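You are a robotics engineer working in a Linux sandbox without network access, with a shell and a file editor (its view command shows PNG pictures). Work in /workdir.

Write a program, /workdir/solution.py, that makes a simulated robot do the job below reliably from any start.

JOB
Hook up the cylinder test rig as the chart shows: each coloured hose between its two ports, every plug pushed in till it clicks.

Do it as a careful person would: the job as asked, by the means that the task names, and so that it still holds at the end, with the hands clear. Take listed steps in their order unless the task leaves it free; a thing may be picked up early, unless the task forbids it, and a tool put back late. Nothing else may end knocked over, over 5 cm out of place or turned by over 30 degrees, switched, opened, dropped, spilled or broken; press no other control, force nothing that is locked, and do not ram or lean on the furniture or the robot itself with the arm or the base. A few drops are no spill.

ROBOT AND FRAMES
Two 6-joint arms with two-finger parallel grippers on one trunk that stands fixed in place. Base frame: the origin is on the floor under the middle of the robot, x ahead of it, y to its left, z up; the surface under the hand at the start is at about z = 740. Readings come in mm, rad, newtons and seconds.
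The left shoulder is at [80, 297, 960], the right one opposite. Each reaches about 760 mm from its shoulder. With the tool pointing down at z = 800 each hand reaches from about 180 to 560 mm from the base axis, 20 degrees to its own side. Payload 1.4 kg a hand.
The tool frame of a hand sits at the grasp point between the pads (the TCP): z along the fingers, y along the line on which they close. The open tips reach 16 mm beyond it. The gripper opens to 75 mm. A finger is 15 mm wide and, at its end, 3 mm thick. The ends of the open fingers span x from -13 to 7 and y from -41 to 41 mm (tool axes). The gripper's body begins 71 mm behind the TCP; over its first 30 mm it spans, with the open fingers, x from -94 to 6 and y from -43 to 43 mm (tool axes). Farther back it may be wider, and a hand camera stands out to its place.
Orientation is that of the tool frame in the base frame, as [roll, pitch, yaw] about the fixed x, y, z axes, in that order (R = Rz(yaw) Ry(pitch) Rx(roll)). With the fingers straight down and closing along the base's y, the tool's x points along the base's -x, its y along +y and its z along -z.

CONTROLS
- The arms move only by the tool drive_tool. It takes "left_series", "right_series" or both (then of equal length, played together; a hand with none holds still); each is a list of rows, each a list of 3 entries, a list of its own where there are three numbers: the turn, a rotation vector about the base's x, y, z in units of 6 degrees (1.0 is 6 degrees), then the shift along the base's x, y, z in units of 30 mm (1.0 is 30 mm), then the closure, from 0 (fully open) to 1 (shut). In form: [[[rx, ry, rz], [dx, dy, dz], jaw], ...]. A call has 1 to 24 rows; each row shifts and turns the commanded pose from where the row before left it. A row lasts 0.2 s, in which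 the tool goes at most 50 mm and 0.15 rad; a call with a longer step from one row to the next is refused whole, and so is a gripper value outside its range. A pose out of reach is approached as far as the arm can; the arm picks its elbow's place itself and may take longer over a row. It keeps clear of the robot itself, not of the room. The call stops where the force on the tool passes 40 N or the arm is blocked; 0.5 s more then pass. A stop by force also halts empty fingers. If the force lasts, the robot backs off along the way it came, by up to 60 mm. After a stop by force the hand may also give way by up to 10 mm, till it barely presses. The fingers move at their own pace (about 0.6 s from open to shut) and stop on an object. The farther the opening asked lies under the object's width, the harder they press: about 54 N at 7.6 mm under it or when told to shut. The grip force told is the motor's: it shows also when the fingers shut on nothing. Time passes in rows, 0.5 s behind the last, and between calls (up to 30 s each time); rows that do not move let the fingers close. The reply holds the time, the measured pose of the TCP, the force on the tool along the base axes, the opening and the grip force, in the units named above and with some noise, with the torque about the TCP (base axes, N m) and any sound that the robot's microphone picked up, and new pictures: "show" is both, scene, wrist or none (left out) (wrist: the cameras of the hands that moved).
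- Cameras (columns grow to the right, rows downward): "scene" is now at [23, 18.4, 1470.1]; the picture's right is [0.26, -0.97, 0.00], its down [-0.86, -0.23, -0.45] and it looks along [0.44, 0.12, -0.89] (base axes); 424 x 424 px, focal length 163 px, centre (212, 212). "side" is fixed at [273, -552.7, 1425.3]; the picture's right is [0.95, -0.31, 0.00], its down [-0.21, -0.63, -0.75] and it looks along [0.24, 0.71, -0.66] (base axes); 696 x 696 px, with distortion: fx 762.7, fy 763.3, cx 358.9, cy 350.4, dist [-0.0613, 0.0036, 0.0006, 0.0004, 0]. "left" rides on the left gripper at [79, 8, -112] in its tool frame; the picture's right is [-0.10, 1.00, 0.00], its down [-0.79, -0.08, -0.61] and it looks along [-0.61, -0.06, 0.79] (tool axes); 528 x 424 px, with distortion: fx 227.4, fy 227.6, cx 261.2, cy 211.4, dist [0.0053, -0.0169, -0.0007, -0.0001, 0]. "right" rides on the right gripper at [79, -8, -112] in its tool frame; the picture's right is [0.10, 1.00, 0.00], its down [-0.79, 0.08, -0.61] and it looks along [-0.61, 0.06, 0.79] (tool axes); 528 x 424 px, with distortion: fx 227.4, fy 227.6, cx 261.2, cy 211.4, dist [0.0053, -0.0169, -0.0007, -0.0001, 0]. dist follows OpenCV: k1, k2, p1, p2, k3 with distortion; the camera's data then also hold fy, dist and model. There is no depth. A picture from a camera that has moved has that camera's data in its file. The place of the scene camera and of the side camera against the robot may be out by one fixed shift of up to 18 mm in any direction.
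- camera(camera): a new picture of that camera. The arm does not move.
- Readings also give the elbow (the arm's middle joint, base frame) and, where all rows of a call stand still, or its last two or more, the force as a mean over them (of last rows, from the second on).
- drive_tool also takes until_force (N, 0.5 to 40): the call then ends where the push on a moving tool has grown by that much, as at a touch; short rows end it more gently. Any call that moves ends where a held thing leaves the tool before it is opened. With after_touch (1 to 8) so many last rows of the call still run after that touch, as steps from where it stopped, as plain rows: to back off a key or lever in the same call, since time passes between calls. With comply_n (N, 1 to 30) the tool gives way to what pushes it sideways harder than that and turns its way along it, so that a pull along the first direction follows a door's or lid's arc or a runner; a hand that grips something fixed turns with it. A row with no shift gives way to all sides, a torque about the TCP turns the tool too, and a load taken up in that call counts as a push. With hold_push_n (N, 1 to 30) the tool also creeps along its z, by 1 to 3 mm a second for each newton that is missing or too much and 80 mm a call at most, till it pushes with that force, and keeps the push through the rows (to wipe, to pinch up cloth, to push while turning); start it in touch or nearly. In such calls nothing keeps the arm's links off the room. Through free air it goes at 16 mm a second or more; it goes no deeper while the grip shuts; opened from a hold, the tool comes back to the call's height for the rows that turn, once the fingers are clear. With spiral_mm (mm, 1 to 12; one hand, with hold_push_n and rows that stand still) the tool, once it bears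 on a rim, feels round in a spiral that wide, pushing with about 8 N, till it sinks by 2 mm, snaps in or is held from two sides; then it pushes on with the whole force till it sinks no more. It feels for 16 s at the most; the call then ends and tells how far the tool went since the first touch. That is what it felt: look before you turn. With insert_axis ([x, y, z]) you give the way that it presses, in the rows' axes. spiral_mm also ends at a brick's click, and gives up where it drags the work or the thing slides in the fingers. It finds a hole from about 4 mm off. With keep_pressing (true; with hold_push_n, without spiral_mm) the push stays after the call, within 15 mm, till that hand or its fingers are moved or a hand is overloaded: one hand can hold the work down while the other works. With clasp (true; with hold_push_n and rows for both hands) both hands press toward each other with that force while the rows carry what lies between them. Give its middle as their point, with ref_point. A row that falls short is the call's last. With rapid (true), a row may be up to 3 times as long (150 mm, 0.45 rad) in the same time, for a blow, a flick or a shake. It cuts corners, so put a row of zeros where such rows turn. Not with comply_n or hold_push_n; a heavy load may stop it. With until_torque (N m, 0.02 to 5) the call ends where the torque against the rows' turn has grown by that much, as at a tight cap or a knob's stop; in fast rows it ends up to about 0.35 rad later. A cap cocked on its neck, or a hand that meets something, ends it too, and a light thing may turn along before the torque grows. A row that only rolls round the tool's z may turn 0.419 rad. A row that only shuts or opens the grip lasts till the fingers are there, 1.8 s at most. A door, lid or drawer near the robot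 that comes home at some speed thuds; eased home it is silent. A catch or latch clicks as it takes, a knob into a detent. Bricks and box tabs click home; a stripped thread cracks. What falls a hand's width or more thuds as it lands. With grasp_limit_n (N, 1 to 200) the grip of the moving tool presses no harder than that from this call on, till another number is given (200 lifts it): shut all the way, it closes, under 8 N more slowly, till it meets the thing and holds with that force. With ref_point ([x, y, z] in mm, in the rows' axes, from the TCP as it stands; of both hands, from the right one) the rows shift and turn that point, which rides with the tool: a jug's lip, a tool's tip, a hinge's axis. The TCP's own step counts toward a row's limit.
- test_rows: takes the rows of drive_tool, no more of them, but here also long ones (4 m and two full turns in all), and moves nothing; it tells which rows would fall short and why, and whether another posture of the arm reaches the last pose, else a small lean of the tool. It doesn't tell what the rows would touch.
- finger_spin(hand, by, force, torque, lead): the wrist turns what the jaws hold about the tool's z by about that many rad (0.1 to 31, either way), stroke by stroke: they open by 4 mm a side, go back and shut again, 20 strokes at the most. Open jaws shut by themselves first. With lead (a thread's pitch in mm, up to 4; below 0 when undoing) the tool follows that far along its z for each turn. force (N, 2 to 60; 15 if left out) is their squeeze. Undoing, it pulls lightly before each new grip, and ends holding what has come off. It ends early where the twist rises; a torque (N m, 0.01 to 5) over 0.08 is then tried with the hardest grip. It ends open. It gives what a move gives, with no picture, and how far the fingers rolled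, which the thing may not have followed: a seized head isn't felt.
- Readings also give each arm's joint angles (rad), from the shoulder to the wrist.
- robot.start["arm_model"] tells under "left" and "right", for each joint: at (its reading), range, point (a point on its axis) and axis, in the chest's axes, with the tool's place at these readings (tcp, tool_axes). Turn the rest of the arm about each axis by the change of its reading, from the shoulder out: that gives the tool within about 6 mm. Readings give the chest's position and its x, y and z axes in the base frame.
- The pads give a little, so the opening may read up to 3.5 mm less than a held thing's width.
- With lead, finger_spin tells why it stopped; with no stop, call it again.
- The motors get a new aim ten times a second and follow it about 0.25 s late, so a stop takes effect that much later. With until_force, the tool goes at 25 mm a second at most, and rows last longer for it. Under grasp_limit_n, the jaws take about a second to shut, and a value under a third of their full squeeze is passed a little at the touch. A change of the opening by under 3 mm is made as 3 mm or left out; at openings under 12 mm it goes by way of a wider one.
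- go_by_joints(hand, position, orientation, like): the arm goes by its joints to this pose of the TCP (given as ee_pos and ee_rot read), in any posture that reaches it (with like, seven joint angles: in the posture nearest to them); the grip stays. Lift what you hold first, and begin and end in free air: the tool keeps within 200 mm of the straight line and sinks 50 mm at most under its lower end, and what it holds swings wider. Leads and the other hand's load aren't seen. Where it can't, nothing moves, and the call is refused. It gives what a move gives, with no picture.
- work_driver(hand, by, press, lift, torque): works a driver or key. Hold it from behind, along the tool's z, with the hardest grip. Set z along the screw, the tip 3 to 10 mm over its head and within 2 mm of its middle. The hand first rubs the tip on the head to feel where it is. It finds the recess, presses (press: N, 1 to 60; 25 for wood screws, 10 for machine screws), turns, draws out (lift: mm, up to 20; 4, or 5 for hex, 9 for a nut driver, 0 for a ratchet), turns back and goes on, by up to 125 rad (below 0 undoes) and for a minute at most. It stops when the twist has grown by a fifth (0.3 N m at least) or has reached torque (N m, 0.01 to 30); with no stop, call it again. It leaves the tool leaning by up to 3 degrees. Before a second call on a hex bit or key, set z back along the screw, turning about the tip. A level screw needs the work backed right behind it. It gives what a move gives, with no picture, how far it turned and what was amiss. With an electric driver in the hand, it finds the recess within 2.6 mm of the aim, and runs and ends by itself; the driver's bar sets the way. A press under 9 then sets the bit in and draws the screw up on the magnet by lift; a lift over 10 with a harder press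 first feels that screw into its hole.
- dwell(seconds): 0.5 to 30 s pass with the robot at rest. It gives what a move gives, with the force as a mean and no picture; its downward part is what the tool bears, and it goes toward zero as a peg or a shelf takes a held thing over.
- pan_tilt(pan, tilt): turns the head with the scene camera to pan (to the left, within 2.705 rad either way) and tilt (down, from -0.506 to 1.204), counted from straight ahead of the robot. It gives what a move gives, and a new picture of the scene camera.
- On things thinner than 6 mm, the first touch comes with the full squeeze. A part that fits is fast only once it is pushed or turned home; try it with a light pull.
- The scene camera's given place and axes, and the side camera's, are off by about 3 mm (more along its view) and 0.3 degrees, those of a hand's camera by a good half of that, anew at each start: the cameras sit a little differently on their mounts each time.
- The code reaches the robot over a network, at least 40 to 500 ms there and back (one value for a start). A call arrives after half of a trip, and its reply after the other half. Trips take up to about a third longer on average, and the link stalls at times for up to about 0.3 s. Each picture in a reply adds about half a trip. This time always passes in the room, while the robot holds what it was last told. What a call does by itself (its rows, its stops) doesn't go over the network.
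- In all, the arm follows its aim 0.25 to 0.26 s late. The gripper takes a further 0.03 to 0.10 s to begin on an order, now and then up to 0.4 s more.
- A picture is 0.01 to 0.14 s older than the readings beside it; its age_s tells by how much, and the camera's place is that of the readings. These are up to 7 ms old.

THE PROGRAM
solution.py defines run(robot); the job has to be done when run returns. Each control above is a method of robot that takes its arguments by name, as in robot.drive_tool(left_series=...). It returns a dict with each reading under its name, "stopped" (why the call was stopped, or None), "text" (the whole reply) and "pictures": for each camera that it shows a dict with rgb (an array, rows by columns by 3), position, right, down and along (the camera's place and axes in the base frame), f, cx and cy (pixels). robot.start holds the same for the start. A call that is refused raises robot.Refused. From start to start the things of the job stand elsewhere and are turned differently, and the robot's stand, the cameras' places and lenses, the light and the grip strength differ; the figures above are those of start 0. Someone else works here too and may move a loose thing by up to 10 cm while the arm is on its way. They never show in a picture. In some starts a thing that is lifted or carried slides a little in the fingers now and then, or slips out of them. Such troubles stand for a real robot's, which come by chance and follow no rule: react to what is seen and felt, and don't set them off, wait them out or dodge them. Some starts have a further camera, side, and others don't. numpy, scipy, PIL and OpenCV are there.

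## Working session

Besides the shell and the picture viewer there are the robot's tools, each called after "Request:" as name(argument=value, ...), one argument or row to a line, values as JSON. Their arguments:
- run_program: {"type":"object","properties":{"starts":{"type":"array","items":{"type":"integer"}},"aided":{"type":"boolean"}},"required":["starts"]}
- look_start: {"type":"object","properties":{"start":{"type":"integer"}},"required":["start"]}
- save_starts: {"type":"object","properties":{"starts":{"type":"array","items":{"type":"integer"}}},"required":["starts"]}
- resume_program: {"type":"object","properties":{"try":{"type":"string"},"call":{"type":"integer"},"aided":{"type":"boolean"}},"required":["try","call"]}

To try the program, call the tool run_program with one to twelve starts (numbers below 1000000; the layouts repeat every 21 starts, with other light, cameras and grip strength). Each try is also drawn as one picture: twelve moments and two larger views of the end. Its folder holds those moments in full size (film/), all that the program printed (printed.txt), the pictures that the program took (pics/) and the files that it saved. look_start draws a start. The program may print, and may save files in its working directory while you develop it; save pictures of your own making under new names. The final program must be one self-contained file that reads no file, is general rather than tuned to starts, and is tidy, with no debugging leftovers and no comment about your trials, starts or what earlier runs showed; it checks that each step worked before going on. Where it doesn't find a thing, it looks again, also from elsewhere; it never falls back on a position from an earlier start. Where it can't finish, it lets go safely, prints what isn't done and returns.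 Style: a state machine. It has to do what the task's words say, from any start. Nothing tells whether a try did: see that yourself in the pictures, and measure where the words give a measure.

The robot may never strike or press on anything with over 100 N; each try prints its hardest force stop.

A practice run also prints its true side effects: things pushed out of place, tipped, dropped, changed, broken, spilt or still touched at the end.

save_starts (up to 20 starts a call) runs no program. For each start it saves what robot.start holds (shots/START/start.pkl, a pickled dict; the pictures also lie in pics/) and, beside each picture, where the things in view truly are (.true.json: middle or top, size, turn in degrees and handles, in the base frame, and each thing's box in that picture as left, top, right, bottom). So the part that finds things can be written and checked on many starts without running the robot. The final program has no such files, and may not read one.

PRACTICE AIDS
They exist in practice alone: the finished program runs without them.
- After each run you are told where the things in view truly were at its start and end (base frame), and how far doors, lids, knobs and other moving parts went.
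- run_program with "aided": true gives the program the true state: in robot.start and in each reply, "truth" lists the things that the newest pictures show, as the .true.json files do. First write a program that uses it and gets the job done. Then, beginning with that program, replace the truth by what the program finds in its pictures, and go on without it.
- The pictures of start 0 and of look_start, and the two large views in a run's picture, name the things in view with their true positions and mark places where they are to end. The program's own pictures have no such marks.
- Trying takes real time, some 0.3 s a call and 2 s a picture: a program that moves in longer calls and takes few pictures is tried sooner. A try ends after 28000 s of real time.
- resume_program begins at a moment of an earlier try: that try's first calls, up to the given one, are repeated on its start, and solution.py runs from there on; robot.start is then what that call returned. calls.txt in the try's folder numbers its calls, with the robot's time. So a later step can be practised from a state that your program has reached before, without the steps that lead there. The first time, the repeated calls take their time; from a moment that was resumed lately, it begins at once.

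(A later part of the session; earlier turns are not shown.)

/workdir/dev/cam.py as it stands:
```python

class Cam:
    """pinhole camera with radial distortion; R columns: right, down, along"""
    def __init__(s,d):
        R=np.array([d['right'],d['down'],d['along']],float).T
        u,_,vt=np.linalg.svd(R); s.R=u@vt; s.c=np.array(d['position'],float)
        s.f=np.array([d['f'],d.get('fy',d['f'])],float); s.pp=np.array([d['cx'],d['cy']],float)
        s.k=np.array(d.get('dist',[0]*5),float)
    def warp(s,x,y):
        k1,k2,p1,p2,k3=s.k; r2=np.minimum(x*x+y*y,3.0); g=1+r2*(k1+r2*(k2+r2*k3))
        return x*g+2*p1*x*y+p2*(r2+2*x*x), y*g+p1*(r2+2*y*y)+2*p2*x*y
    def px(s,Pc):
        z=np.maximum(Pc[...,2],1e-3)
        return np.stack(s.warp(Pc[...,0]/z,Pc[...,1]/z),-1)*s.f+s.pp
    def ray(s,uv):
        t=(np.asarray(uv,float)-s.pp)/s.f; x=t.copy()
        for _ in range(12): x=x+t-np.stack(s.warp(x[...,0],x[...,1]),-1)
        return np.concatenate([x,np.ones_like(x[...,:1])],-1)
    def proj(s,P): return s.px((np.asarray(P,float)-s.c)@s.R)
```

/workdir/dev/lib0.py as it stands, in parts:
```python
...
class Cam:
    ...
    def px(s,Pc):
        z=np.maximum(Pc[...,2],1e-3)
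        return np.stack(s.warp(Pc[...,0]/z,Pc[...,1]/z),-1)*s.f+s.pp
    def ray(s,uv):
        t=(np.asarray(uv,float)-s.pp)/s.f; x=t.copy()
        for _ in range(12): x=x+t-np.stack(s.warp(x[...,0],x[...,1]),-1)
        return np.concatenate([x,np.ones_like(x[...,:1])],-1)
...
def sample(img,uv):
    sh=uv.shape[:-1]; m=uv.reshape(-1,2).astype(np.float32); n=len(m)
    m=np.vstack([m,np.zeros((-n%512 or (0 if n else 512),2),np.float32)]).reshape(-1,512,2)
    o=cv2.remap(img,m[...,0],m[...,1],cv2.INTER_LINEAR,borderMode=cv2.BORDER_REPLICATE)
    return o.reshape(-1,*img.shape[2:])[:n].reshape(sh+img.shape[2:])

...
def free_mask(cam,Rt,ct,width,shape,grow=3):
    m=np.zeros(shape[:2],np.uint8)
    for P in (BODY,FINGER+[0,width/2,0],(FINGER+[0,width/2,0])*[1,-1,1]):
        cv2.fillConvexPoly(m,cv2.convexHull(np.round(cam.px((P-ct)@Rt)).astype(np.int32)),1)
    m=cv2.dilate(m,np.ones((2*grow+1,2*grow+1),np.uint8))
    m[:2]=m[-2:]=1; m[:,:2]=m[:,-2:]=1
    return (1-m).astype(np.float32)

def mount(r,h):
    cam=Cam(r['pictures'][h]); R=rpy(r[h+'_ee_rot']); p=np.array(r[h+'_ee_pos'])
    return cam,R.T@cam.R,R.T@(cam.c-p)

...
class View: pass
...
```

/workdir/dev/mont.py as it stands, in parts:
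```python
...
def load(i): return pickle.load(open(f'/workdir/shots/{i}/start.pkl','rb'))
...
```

View /workdir/dev/v.png

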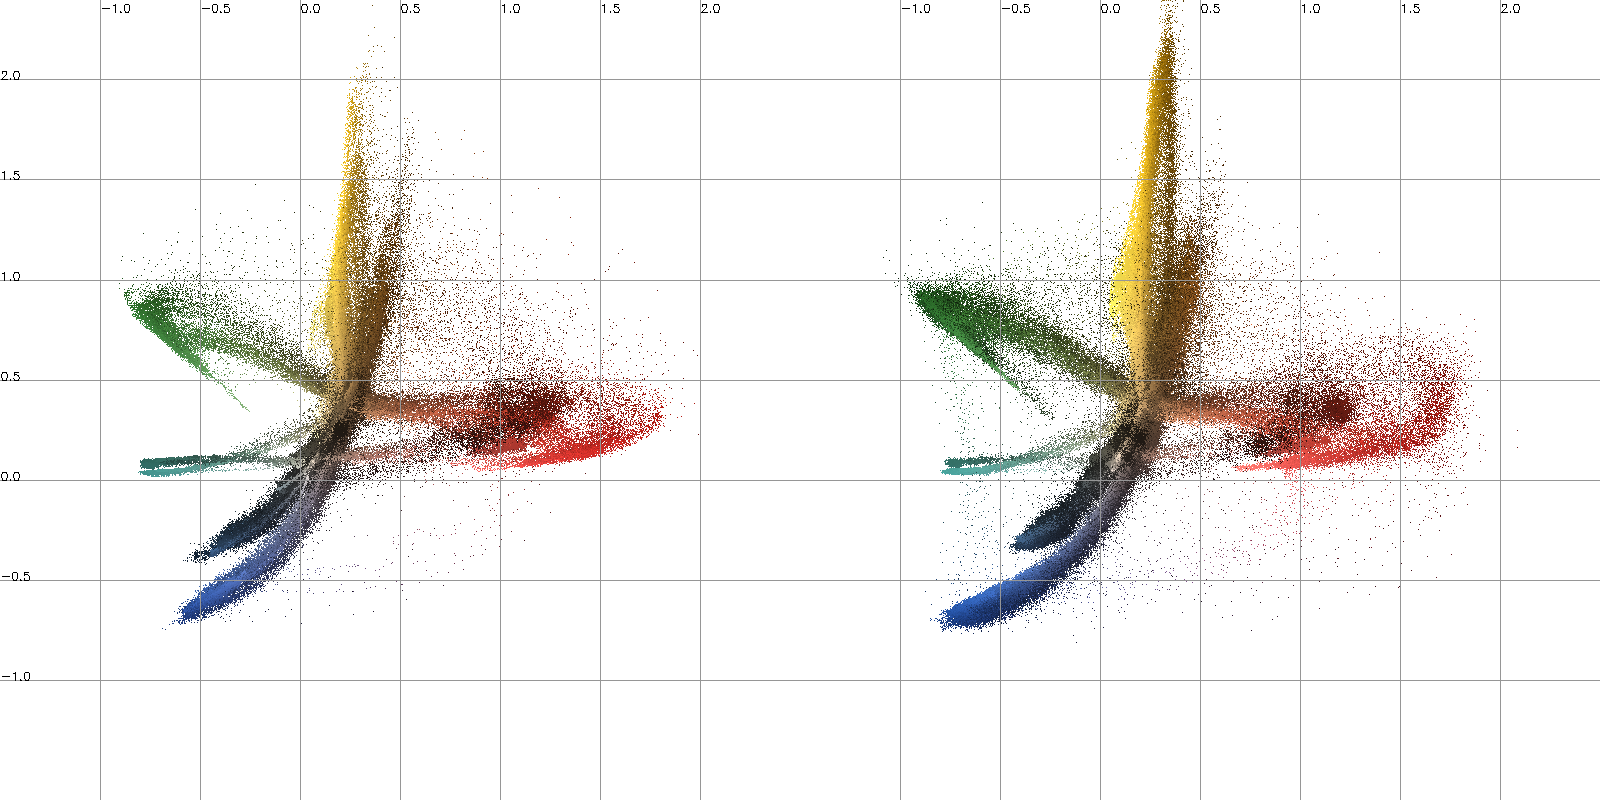

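```bash
cd /workdir/dev; cat > plug.py <<'E'

COLOURS=('red','yellow','green','blue')
SLEEVE_R, SLEEVE_H = 7.5, 11.0
def ramp(x,a,b): return np.clip((x-a)/(b-a),0,1)
def colour_maps(img):
    lg=np.log(cv2.GaussianBlur(img,(0,0),0.6)+4); a=lg[...,0]-lg[...,1]; b=lg[...,1]-lg[...,2]
    wood=(a>0.03)&(a<0.4)&(b>0.2)&(b<0.6)&(img[...,0]>80)
    if wood.sum()>5000: a=a+np.clip(0.23-np.median(a[wood]),-.1,.2); b=b+np.clip(0.40-np.median(b[wood]),-.15,.15)
    lit=ramp(img.max(2),12,24)
    return {'red':ramp(a,0.5,0.8)*ramp(b,0.9,0.7)*lit,'green':ramp(a,0.05,-0.3)*ramp(b,0.22,0.35)*lit,
            'blue':ramp(b,0.1,-0.2)*ramp(b-0.7*a,-0.07,-0.15)*lit,'yellow':ramp(b,0.58,0.85)*ramp(a-0.12*b,0.27,0.19)*lit}
def axis_frame(yaw,pitch=0.0):
    cy,sy,cp,sp=np.cos(yaw),np.sin(yaw),np.cos(pitch),np.sin(pitch)
    return np.array([[cy*cp,-sy,-cy*sp],[sy*cp,cy,-sy*sp],[sp,0,cp]])
_a=np.arange(36)*np.pi/18
def rims(): return np.array([[x,SLEEVE_R*np.cos(t),SLEEVE_R*np.sin(t)] for x in (-SLEEVE_H,SLEEVE_H) for t in _a])
def project(v,P): return v.cam.px((P-v.c)@v.R)
def outline(v,s,n=64):
    """points of the sleeve's silhouette in the plug's frame, their pixels and outward normals"""
    L=rims(); uv=project(v,s[:3]+L@axis_frame(s[3],s[4]).T)
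    h=cv2.convexHull(uv.astype(np.float32),returnPoints=False).ravel(); h=np.r_[h,h[0]]
    t=np.r_[0,np.cumsum(np.linalg.norm(np.diff(uv[h],axis=0),axis=1))]; g=(np.arange(n)+.5)*t[-1]/n
    it=lambda A,g:np.stack([np.interp(g%t[-1],t,A[h,k]) for k in range(A.shape[1])],1)
    u=it(uv,g); d=it(uv,g+0.5)-it(uv,g-0.5); nn=d[:,::-1]*[1,-1]/np.linalg.norm(d,axis=1)[:,None]
    if ((u-u.mean(0))*nn).sum()<0: nn=-nn
    return it(L,g),u,nn
def plug_scores(v,m,C,yaw):
    """how well plugs at centres C with these yaws explain the colour map m"""
    d=np.c_[np.cos(yaw),np.sin(yaw),0*yaw]; e=C-v.c; e/=np.linalg.norm(e,axis=1)[:,None]
    s=np.cross(d,e); s/=np.linalg.norm(s,axis=1)[:,None]; cosv=np.abs((d*e).sum(1)); cap=SLEEVE_R*cosv/np.sqrt(1-cosv**2)
    def mean(al,la,ext):
        al=np.array(al,float); P=C[:,None]+(al[None]+ext*np.sign(al)[None]*cap[:,None])[...,None]*d[:,None]+np.array(la)[None,:,None]*s[:,None]
        uv=project(v,P); f=sample(v.free,uv)
        return (sample(m,uv)*f).sum(1),f.sum(1)
    a,n=mean([-8,-8,-8,0,0,0,8,8,8],[-5,0,5]*3,0); a2,n2=mean([-8,8],[0,0],0.7); inside=(a+a2)/(n+n2+.5)
    a,n=mean([-9,0,9]*2,[-10.5]*3+[10.5]*3,0); side=a/(n+.5)
    a,n=mean([15,15,15,21,27],[-5,0,5,0,0],1); front=(a+.3)/(n+1)
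    a,n=mean([-15,-15,-22,-22],[-7,7,-7.5,7.5],0.7); neck=a/(n+.5)
    a,n=mean([-26,-31,-36,-42],[0]*4,0); hose=(a+.3)/(n+1)
    return inside-0.7*side-0.5*front-0.5*neck+0.4*hose
def find_plugs(v,colour,z=7.5):
    m=v.maps[colour]; dt=cv2.distanceTransform(cv2.morphologyEx((m*v.free>0.5).astype(np.uint8),cv2.MORPH_CLOSE,np.ones((3,3))),cv2.DIST_L2,5)
    y,x=np.nonzero((dt>=1.9)&(dt==cv2.dilate(dt,np.ones((5,5)))))
    if not len(x): return []
    r=v.cam.ray(np.c_[x,y])@v.R.T; t=(z-v.c[2])/np.minimum(r[:,2],-1e-3); C=v.c+r*t[:,None]; size=dt[y,x]*t/v.cam.f[0]
    ok=(size>4.5)&(size<14)&(t<520)&(C[:,0]>-400)&(np.abs(C[:,1])<480)&((C[:,0]<-8)|(np.abs(C[:,1])>290)&(C[:,0]<60))
    C=C[ok][np.argsort(-size[ok])]; out=[]; done=[]
    sh=np.array([[i,j,0] for i in (-6,-3,0,3,6) for j in (-6,-3,0,3,6)]); ya=np.arange(36)*np.pi/18
    for c in C:
        if any(np.linalg.norm(c-o)<8 for o in done): continue
        done.append(c); CC=np.repeat(c+sh,36,0); Y=np.tile(ya,25); sc=plug_scores(v,m,CC,Y); k=sc.argmax()
        g=np.array([[i,j,0,a] for i in (-1.5,0,1.5) for j in (-1.5,0,1.5) for a in (-.09,0,.09)])+np.r_[CC[k],Y[k]]
        sc=plug_scores(v,m,g[:,:3],g[:,3]); k=sc.argmax()
        if sc[k]>0.6: out.append((sc[k],np.r_[g[k],0]))
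    out.sort(key=lambda o:-o[0])
    return [o for i,o in enumerate(out) if all(np.linalg.norm(o[1][:3]-p[1][:3])>14 for p in out[:i])]
def sleeve_edges(v,colour,s,reach):
    L,u,n=outline(v,s); t=np.arange(-reach-2,reach+2.01,0.5); g=u[:,None]+t[None,:,None]*n[:,None]
    pr=sample(v.soft,g); m=sample(v.maps[colour],g)
    gr=np.linalg.norm(pr[:,6:-2]-pr[:,2:-6],axis=2); dm=m[:,:-8]-m[:,8:]; t=t[4:-4]
    k=(gr*np.clip(dm,0,0.6)*np.exp(-0.5*(t/reach)**2)).argmax(1); i=np.arange(len(k))
    for _ in range(2):
        k=np.clip(k,1,len(t)-2); k=k+np.argmax([gr[i,k-1],gr[i,k],gr[i,k+1]],0)-1
    k=np.clip(k,1,len(t)-2); a,b,d=gr[i,k-1],gr[i,k],gr[i,k+1]
    off=t[k]+0.5*np.clip(0.5*(a-d)/np.minimum(a-2*b+d,-1e-6),-1,1)
    ok=(dm[i,k]>0.35)&(b>0.1)
    return L[ok],(u+off[:,None]*n)[ok],n[ok]
def fit_plug(views,colour,s,sig,reaches=(4,3,2,2)):
    s0=s.copy(); W=np.diag(np.array(sig,float)**-2.0); steps=np.diag([.1,.1,.1,.005,.005])
    for reach in reaches:
        E=[(v,)+sleeve_edges(v,colour,s,reach) for v in views]
        def res(s): return np.concatenate([((project(v,s[:3]+L@axis_frame(s[3],s[4]).T)-u)*n).sum(1) for v,L,u,n in E])
        for _ in range(3):
            r=res(s); J=np.stack([(res(s+d)-r)/d.sum() for d in steps],1); w=1/(1+(r/(0.4*reach))**2)**2
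            s=s-np.linalg.solve(J.T@(J*w[:,None])+W,J.T@(w*r)+W@(s-s0))
    return s,w.sum()/64/len(views),r
def prepare(v):
    v.maps=colour_maps(v.img); v.soft=cv2.GaussianBlur(np.sqrt(v.img+4)/4,(0,0),0.6); return v
E
cat base.py cam.py rig.py plug.py arm.py > lib0.py
cat > t6.py <<'E'
from lib0 import *
import lib0
np.set_printoptions(precision=1,suppress=True,linewidth=170)
def views(run):
    log=pickle.load(open(run+'/log.pkl','rb')); out=[]
    for r in log[1:]:
        if 'view' in r:
            h=r['view']['h']; v=View(); v.img=r['pictures'][h]['rgb'].astype(np.float32); v.cam,Rt,ct=mount(r,h); v.R=r['view']['R']; v.c=r['view']['c']
            v.tp=r['view']['tp']; v.tR=r['view']['tR']; v.r=r; v.h=h; v.w=r[h+'_width']
            v.free=free_mask(v.cam,Rt,ct,r[h+'_width'],v.img.shape); out.append(prepare(v))
    return out
def crop(v,s,col=None,k=5,n=24):
    L,u,_=outline(v,s); x,y=np.clip(u.mean(0).astype(int),n,[528-n,424-n])
    im=cv2.resize(np.clip(v.img[y-n:y+n,x-n:x+n,::-1]*1.3,0,255).astype(np.uint8),None,fx=k,fy=k,interpolation=cv2.INTER_CUBIC)
    for p in list(u[::2])+list(project(v,s[:3]+np.outer([25,-21],axis_frame(s[3],s[4])[:,0]))): cv2.circle(im,tuple(int(a) for a in ((p-[x-n,y-n]+.5)*k-.5)*16),16,(255,255,255),-1,cv2.LINE_AA,4)
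    return im[::-1,::-1].copy()
def grid(ims,cols,f='v.png'):
    ims=list(ims)
    while len(ims)%cols: ims.append(np.zeros_like(ims[0]))
    cv2.imwrite(f,np.vstack([np.hstack(ims[i:i+cols]) for i in range(0,len(ims),cols)]))
if __name__=='__main__':
    V=views('../runs/005_start0'); ims=[]
    for i,v in enumerate(V[:7]):
        for col in COLOURS:
            for sc,s in find_plugs(v,col):
                s2,q,r=fit_plug([v],col,s,[8,8,1.5,.2,.03])
                print(i,col,round(sc,2),s2[:3]+[490,96,0]+2*axis_frame(s2[3])[:,0],np.degrees(s[3]).round(),np.degrees(s2[3:]),round(q,2),'d',np.linalg.norm(s2[:3]-v.c).round()); ims.append(crop(v,s2,k=4,n=22))
    grid(ims,9)
E
python3 t6.py
```

```text
0 red 1.28 [453.5 115.6   7.4] 290.0 [292.5   0. ] 0.8 d 312.0
0 yellow 1.28 [350.2 225.9   6.8] 120.0 [124.3  -0. ] 0.63 d 258.0
0 yellow 1.27 [473.3 -55.7   7.3] 285.0 [284.8  -0.1] 0.63 d 385.0
0 yellow 0.97 [409.  127.9   7.5] 120.0 [116.1   0. ] 0.11 d 282.0
0 yellow 0.96 [517.6 417.3   7.8] 0.0 [-1.2  0.1] 0.34 d 446.0
0 yellow 0.9 [433.5  59.2   7.4] 120.0 [115.5   0. ] 0.26 d 312.0
0 yellow 0.9 [424.4  82.2   7.2] 110.0 [112.7  -0.1] 0.29 d 300.0
0 yellow 0.89 [449.6  49.9   7.4] 300.0 [295.5  -0. ] 0.19 d 323.0
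0 yellow 0.88 [466.8   1.8   7.6] 290.0 [281.9  -0.1] 0.16 d 353.0
0 yellow 0.85 [458.  -11.5   7.4] 110.0 [119.8  -0.1] 0.24 d 356.0
0 blue 1.22 [461.9 244.9   7.2] 50.0 [56.8 -0.2] 0.56 d 329.0
1 red 1.28 [452.3 115.1   8. ] 290.0 [289.8   1.5] 0.74 d 285.0
1 yellow 1.27 [473.6 -57.1   7.2] 280.0 [284.6  -0. ] 0.54 d 292.0
1 yellow 1.27 [350.3 227.1   6.5] 120.0 [124.5  -0.2] 0.69 d 295.0
1 yellow 1.06 [ 497.7 -210.1    7.7] 185.0 [182.1  -0.1] 0.31 d 378.0
1 yellow 0.85 [456.8 -15.    7.5] 110.0 [120.2  -0.2] 0.16 d 273.0
1 yellow 0.78 [ 528.2 -209.5    7.8] 350.0 [360.   -0.1] 0.29 d 395.0
1 yellow 0.71 [469.5 -45.8   7.6] 285.0 [291.7   0.1] 0.2 d 286.0
1 blue 1.18 [461.6 243.    7.1] 50.0 [56.   0.1] 0.44 d 355.0
2 red 1.18 [453.7 116.2   7.5] 285.0 [293.3   0.4] 0.44 d 327.0
2 yellow 1.23 [350.5 224.9   6.3] 125.0 [124.3   0.5] 0.68 d 206.0
2 yellow 1.15 [473.6 -54.3   7.2] 280.0 [285.8  -0.2] 0.61 d 471.0
2 yellow 0.97 [426.6 422.    7.4] 170.0 [179.   -0.2] 0.26 d 229.0
2 yellow 0.94 [411.3 128.7   7.4] 120.0 [122.   -0.2] 0.25 d 299.0
2 yellow 0.92 [466.8 421.6   7.6] 170.0 [179.3  -0.3] 0.25 d 259.0
2 yellow 0.92 [444.  421.8   7.5] 170.0 [179.1  -0.2] 0.25 d 242.0
2 yellow 0.92 [487.7 416.    7.5] 350.0 [359.3   0.4] 0.25 d 271.0
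2 yellow 0.91 [501.7 421.4   7.5] 170.0 [179.   -0.3] 0.24 d 287.0
2 yellow 0.86 [551.8 415.6   7.6] 350.0 [359.    0.3] 0.22 d 326.0
2 yellow 0.84 [463.3  17.7   7.6] 100.0 [100.9  -0.1] 0.23 d 410.0
2 blue 1.28 [460.5 246.2   7.7] 55.0 [54.  -1.2] 0.69 d 261.0
2 blue 1.18 [ 368.2 -168.     6.4] 280.0 [279.8  -0.3] 0.66 d 541.0
3 red 1.27 [453.3 116.3   7.5] 290.0 [292.3   0. ] 0.8 d 400.0
3 red 1.27 [339.6 405.4   7.2] 115.0 [111.3   0. ] 0.79 d 370.0
3 red 0.8 [536.1 404.1   7.6] 105.0 [101.5   0.1] 0.15 d 480.0
3 yellow 1.26 [350.7 224.4   7.3] 120.0 [126.2   0.1] 0.5 d 328.0
3 yellow 1.03 [236.3 194.4   7.9] 90.0 [93.8  0.6] 0.55 d 293.0
3 yellow 1.0 [379.4 158.4   7.5] 290.0 [292.7  -0. ] 0.31 d 347.0
3 yellow 0.99 [407.1 132.9   7.5] 120.0 [126.3  -0. ] 0.3 d 370.0
3 yellow 0.98 [ 261.4 -116.5    7.6] 275.0 [274.7   0.1] 0.72 d 449.0
3 yellow 0.95 [319.1 422.5   7.5] 5.0 [-1.7 -0.2] 0.32 d 371.0
3 yellow 0.94 [542.2 413.8   7.4] -5.0 [-0.6  0.1] 0.32 d 488.0
3 yellow 0.94 [357.3 422.    7.6] 170.0 [179.8  -0.1] 0.31 d 386.0
3 yellow 0.93 [ 278.3 -214.5    7.6] 190.0 [184.4  -0.1] 0.35 d 531.0
3 yellow 0.91 [444.   69.9   7.8] 300.0 [291.1  -0.1] 0.3 d 409.0
3 yellow 0.89 [430.3  98.6   7.6] 310.0 [304.6  -0. ] 0.25 d 391.0
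3 yellow 0.88 [379.8 186.8   7.6] 305.0 [298.   -0.1] 0.22 d 343.0
3 yellow 0.88 [289.5 416.7   7.5] 185.0 [179.8   0.1] 0.31 d 360.0
3 yellow 0.87 [374.9 421.9   7.5] 170.0 [177.8  -0.2] 0.31 d 394.0
3 yellow 0.87 [492.9 420.5   7.6] 170.0 [177.6  -0.2] 0.29 d 459.0
3 yellow 0.87 [427.  421.1   7.5] 170.0 [179.3  -0.2] 0.3 d 420.0
3 yellow 0.87 [507.  413.9   7.5] 350.0 [357.2   0.2] 0.3 d 463.0
3 yellow 0.87 [469.1 420.6   7.5] 170.0 [178.9  -0.2] 0.29 d 444.0
3 yellow 0.86 [406.3 421.6   7.5] 170.0 [177.7  -0.2] 0.29 d 409.0
3 yellow 0.77 [ 350.7 -212.7    7.6] 350.0 [358.1  -0.3] 0.31 d 545.0
3 yellow 0.71 [ 527.3 -206.7    7.6] 0.0 [ 6.  -0.2] 0.21 d 614.0
3 yellow 0.71 [ 320.7 -213.4    7.6] 350.0 [357.6  -0.2] 0.34 d 538.0
3 green 1.28 [236.3 194.5   8.1] 90.0 [94.   1.1] 0.67 d 293.0
3 green 1.18 [ 261.6 -117.4    7.3] 275.0 [274.8  -0.2] 0.7 d 450.0
3 blue 1.17 [ 368.6 -168.6    7.3] 280.0 [279.9  -0. ] 0.69 d 515.0
3 blue 1.08 [462.9 248.3   7.5] 55.0 [59.6 -0. ] 0.47 d 393.0
4 yellow 1.0 [ 193.1 -212.2    7.4] 180.0 [178.8  -0.2] 0.36 d 299.0
4 yellow 0.89 [ 282.3 -210.9    7.5] 15.0 [5.3 0.3] 0.28 d 292.0
4 yellow 0.88 [ 249.3 -211.2    7.5] 170.0 [179.4   0.3] 0.28 d 291.0
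4 yellow 0.87 [ 239.5 -211.7    7.4] 15.0 [1.8 0.4] 0.29 d 292.0
4 yellow 0.82 [ 302.4 -224.5    7.6] 350.0 [359.3  -0.3] 0.28 d 305.0
4 green 1.26 [ 260.8 -124.6    7.3] 270.0 [274.3  -0. ] 0.72 d 226.0
4 blue 1.19 [ 370.4 -179.2    7.2] 280.0 [279.9   0. ] 0.73 d 288.0
5 green 1.19 [ 260.3 -126.2    7.9] 270.0 [274.    0.3] 0.66 d 177.0
5 blue 1.19 [ 371.  -180.9    7.7] 280.0 [279.9   0.4] 0.64 d 253.0
6 green 1.17 [ 260.1 -125.3    6.7] 275.0 [274.4  -0.2] 0.65 d 160.0
6 blue 1.19 [ 369.8 -177.6    6.8] 285.0 [280.    0.3] 0.61 d 236.0
```

View /workdir/dev/v.png

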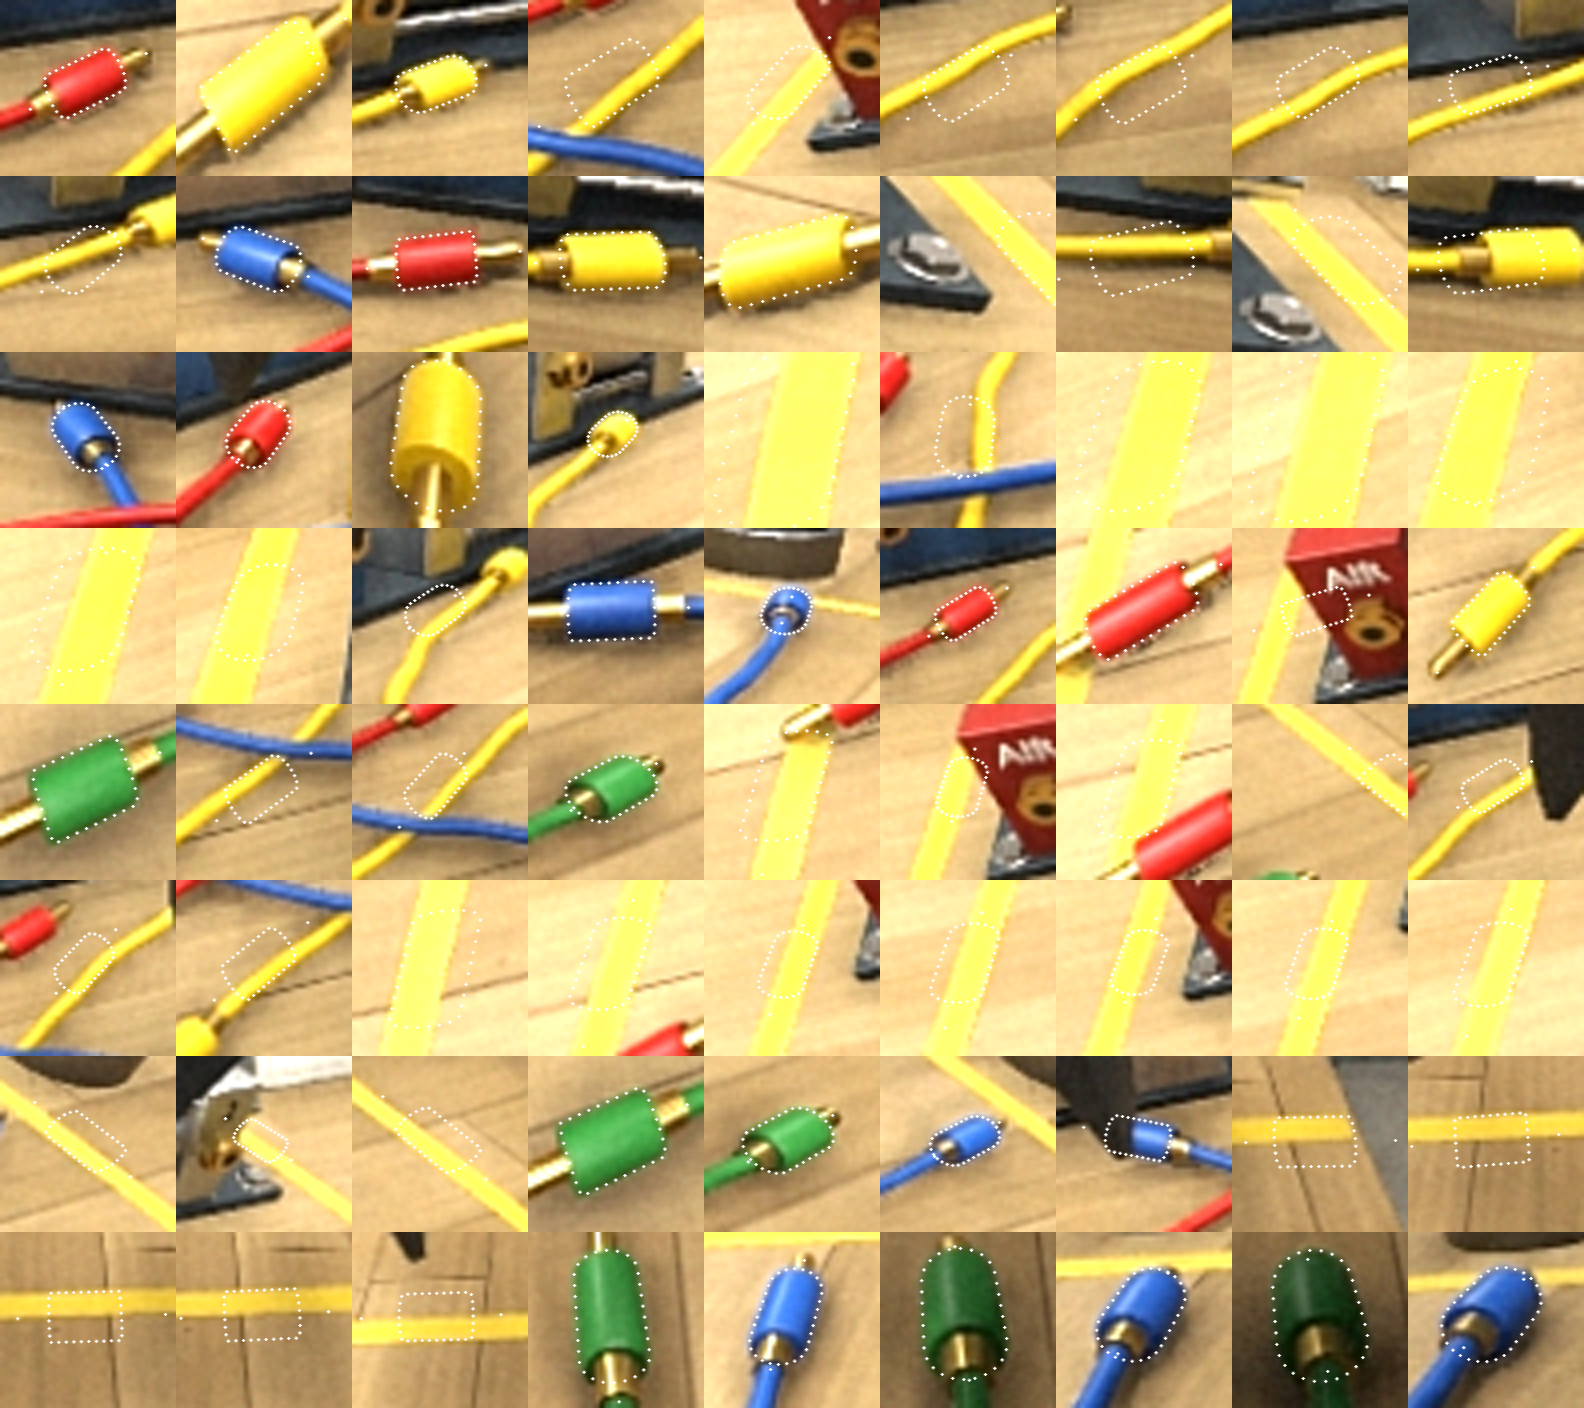

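```bash
cd /workdir; ls; ls dev runs; wc -l dev/*.py; cat dev/base.py dev/cam.py
```

```text
dev
pics
runs
shots
solution.py
start0
dev:
arm.py
ba.py
base.py
c1.py
c2.py
c3.py
c4.py
c5.py
cal.pkl
cam.py
e1.py
e2.py
e3.py
e4.py
hand.py
k1.py
lib0.py
m.py
mask_left.png
mask_right.png
med_left.png
med_right.png
mont.py
plug.py
rig.py
side0.png
side1.png
side2.png
side3.png
t1.py
t2.py
t3.py
t4.py
t5.py
t6.py
tr.py
v.png
v2.png

runs:
003_start0
004_start13
004_start2
004_start9
005_start0
006_start0
   95 dev/arm.py
   45 dev/ba.py
   39 dev/base.py
   27 dev/c1.py
   25 dev/c2.py
   33 dev/c3.py
   32 dev/c4.py
   25 dev/c5.py
   19 dev/cam.py
   26 dev/e1.py
   27 dev/e2.py
   22 dev/e3.py
   19 dev/e4.py
   22 dev/hand.py
   18 dev/k1.py
  397 dev/lib0.py
   17 dev/m.py
   13 dev/mont.py
   78 dev/plug.py
  166 dev/rig.py
    8 dev/t1.py
   10 dev/t2.py
   23 dev/t3.py
   17 dev/t4.py
   34 dev/t5.py
   28 dev/t6.py
   11 dev/tr.py
 1276 total
import numpy as np, cv2, pickle, time
from scipy.spatial.transform import Rotation as Rot

def rv(v): return Rot.from_rotvec(v).as_matrix()
def logR(R): return Rot.from_matrix(R).as_rotvec()
def rpy(a): return Rot.from_euler('xyz', a).as_matrix()
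def tool_R(yaw, pitch, roll=0.0):
    """fingers down, leaning forward by pitch, forward = yaw"""
    return rv([0,0,yaw]) @ rv([roll,0,0]) @ rv([0,-pitch,0]) @ np.diag([-1.,1.,-1.])

class Kin:
    J=[0,1,3,4,5,6]
    def __init__(s, model, chest):
        s.q0=np.array(model['at'])[s.J]; s.pts=np.array(model['point'])[s.J]+chest
        a=np.array(model['axis'])[s.J]; s.ax=a/np.linalg.norm(a,axis=1)[:,None]
        s.rng=np.array(model['range'])[s.J]
        u,_,vt=np.linalg.svd(np.array(model['tool_axes']).T); s.R0=u@vt
        s.p0=np.array(model['tcp'])+chest
        s.K=[np.array([[0,-z,y],[z,0,-x],[-y,x,0]]) for x,y,z in s.ax]; s.K2=[k@k for k in s.K]
    def fk(s,q,jac=False):
        R=np.eye(3); t=np.zeros(3); P=np.empty((6,3)); A=np.empty((6,3))
        for i in range(6):
            P[i]=R@s.pts[i]+t; A[i]=R@s.ax[i]
            d=q[i]-s.q0[i]
            Ri=np.eye(3)+np.sin(d)*s.K[i]+(1-np.cos(d))*s.K2[i]
            R=R@Ri; t=P[i]-R@s.pts[i]
        p=R@s.p0+t; Rt=R@s.R0
        if jac: return p,Rt,np.vstack([np.cross(A,p-P).T,A.T]),P
        return p,Rt
    def ik(s,p,R,q,it=40,clip=True):
        q=np.array(q,float)
        for _ in range(it):
            pp,RR,J,_=s.fk(q,True)
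            e=np.r_[p-pp,200*logR(R@RR.T)]; J[3:]*=200
            if np.abs(e).max()<0.05: break
            dq=np.linalg.solve(J.T@J+25*np.eye(6),J.T@e)
            q+=dq*min(1,0.5/np.abs(dq).max())
            if clip: q=np.clip(q,s.rng[:,0],s.rng[:,1])
        return q,np.linalg.norm(e)

class Cam:
    """pinhole camera with radial distortion; R columns: right, down, along"""
    def __init__(s,d):
        R=np.array([d['right'],d['down'],d['along']],float).T
        u,_,vt=np.linalg.svd(R); s.R=u@vt; s.c=np.array(d['position'],float)
        s.f=np.array([d['f'],d.get('fy',d['f'])],float); s.pp=np.array([d['cx'],d['cy']],float)
        s.k=np.array(d.get('dist',[0]*5),float)
    def warp(s,x,y):
        k1,k2,p1,p2,k3=s.k; r2=np.minimum(x*x+y*y,3.0); g=1+r2*(k1+r2*(k2+r2*k3))
        return x*g+2*p1*x*y+p2*(r2+2*x*x), y*g+p1*(r2+2*y*y)+2*p2*x*y
    def px(s,Pc):
        z=np.maximum(Pc[...,2],1e-3)
        return np.stack(s.warp(Pc[...,0]/z,Pc[...,1]/z),-1)*s.f+s.pp
    def ray(s,uv):
        t=(np.asarray(uv,float)-s.pp)/s.f; x=t.copy()
        for _ in range(12): x=x+t-np.stack(s.warp(x[...,0],x[...,1]),-1)
        return np.concatenate([x,np.ones_like(x[...,:1])],-1)
    def proj(s,P): return s.px((np.asarray(P,float)-s.c)@s.R)
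```

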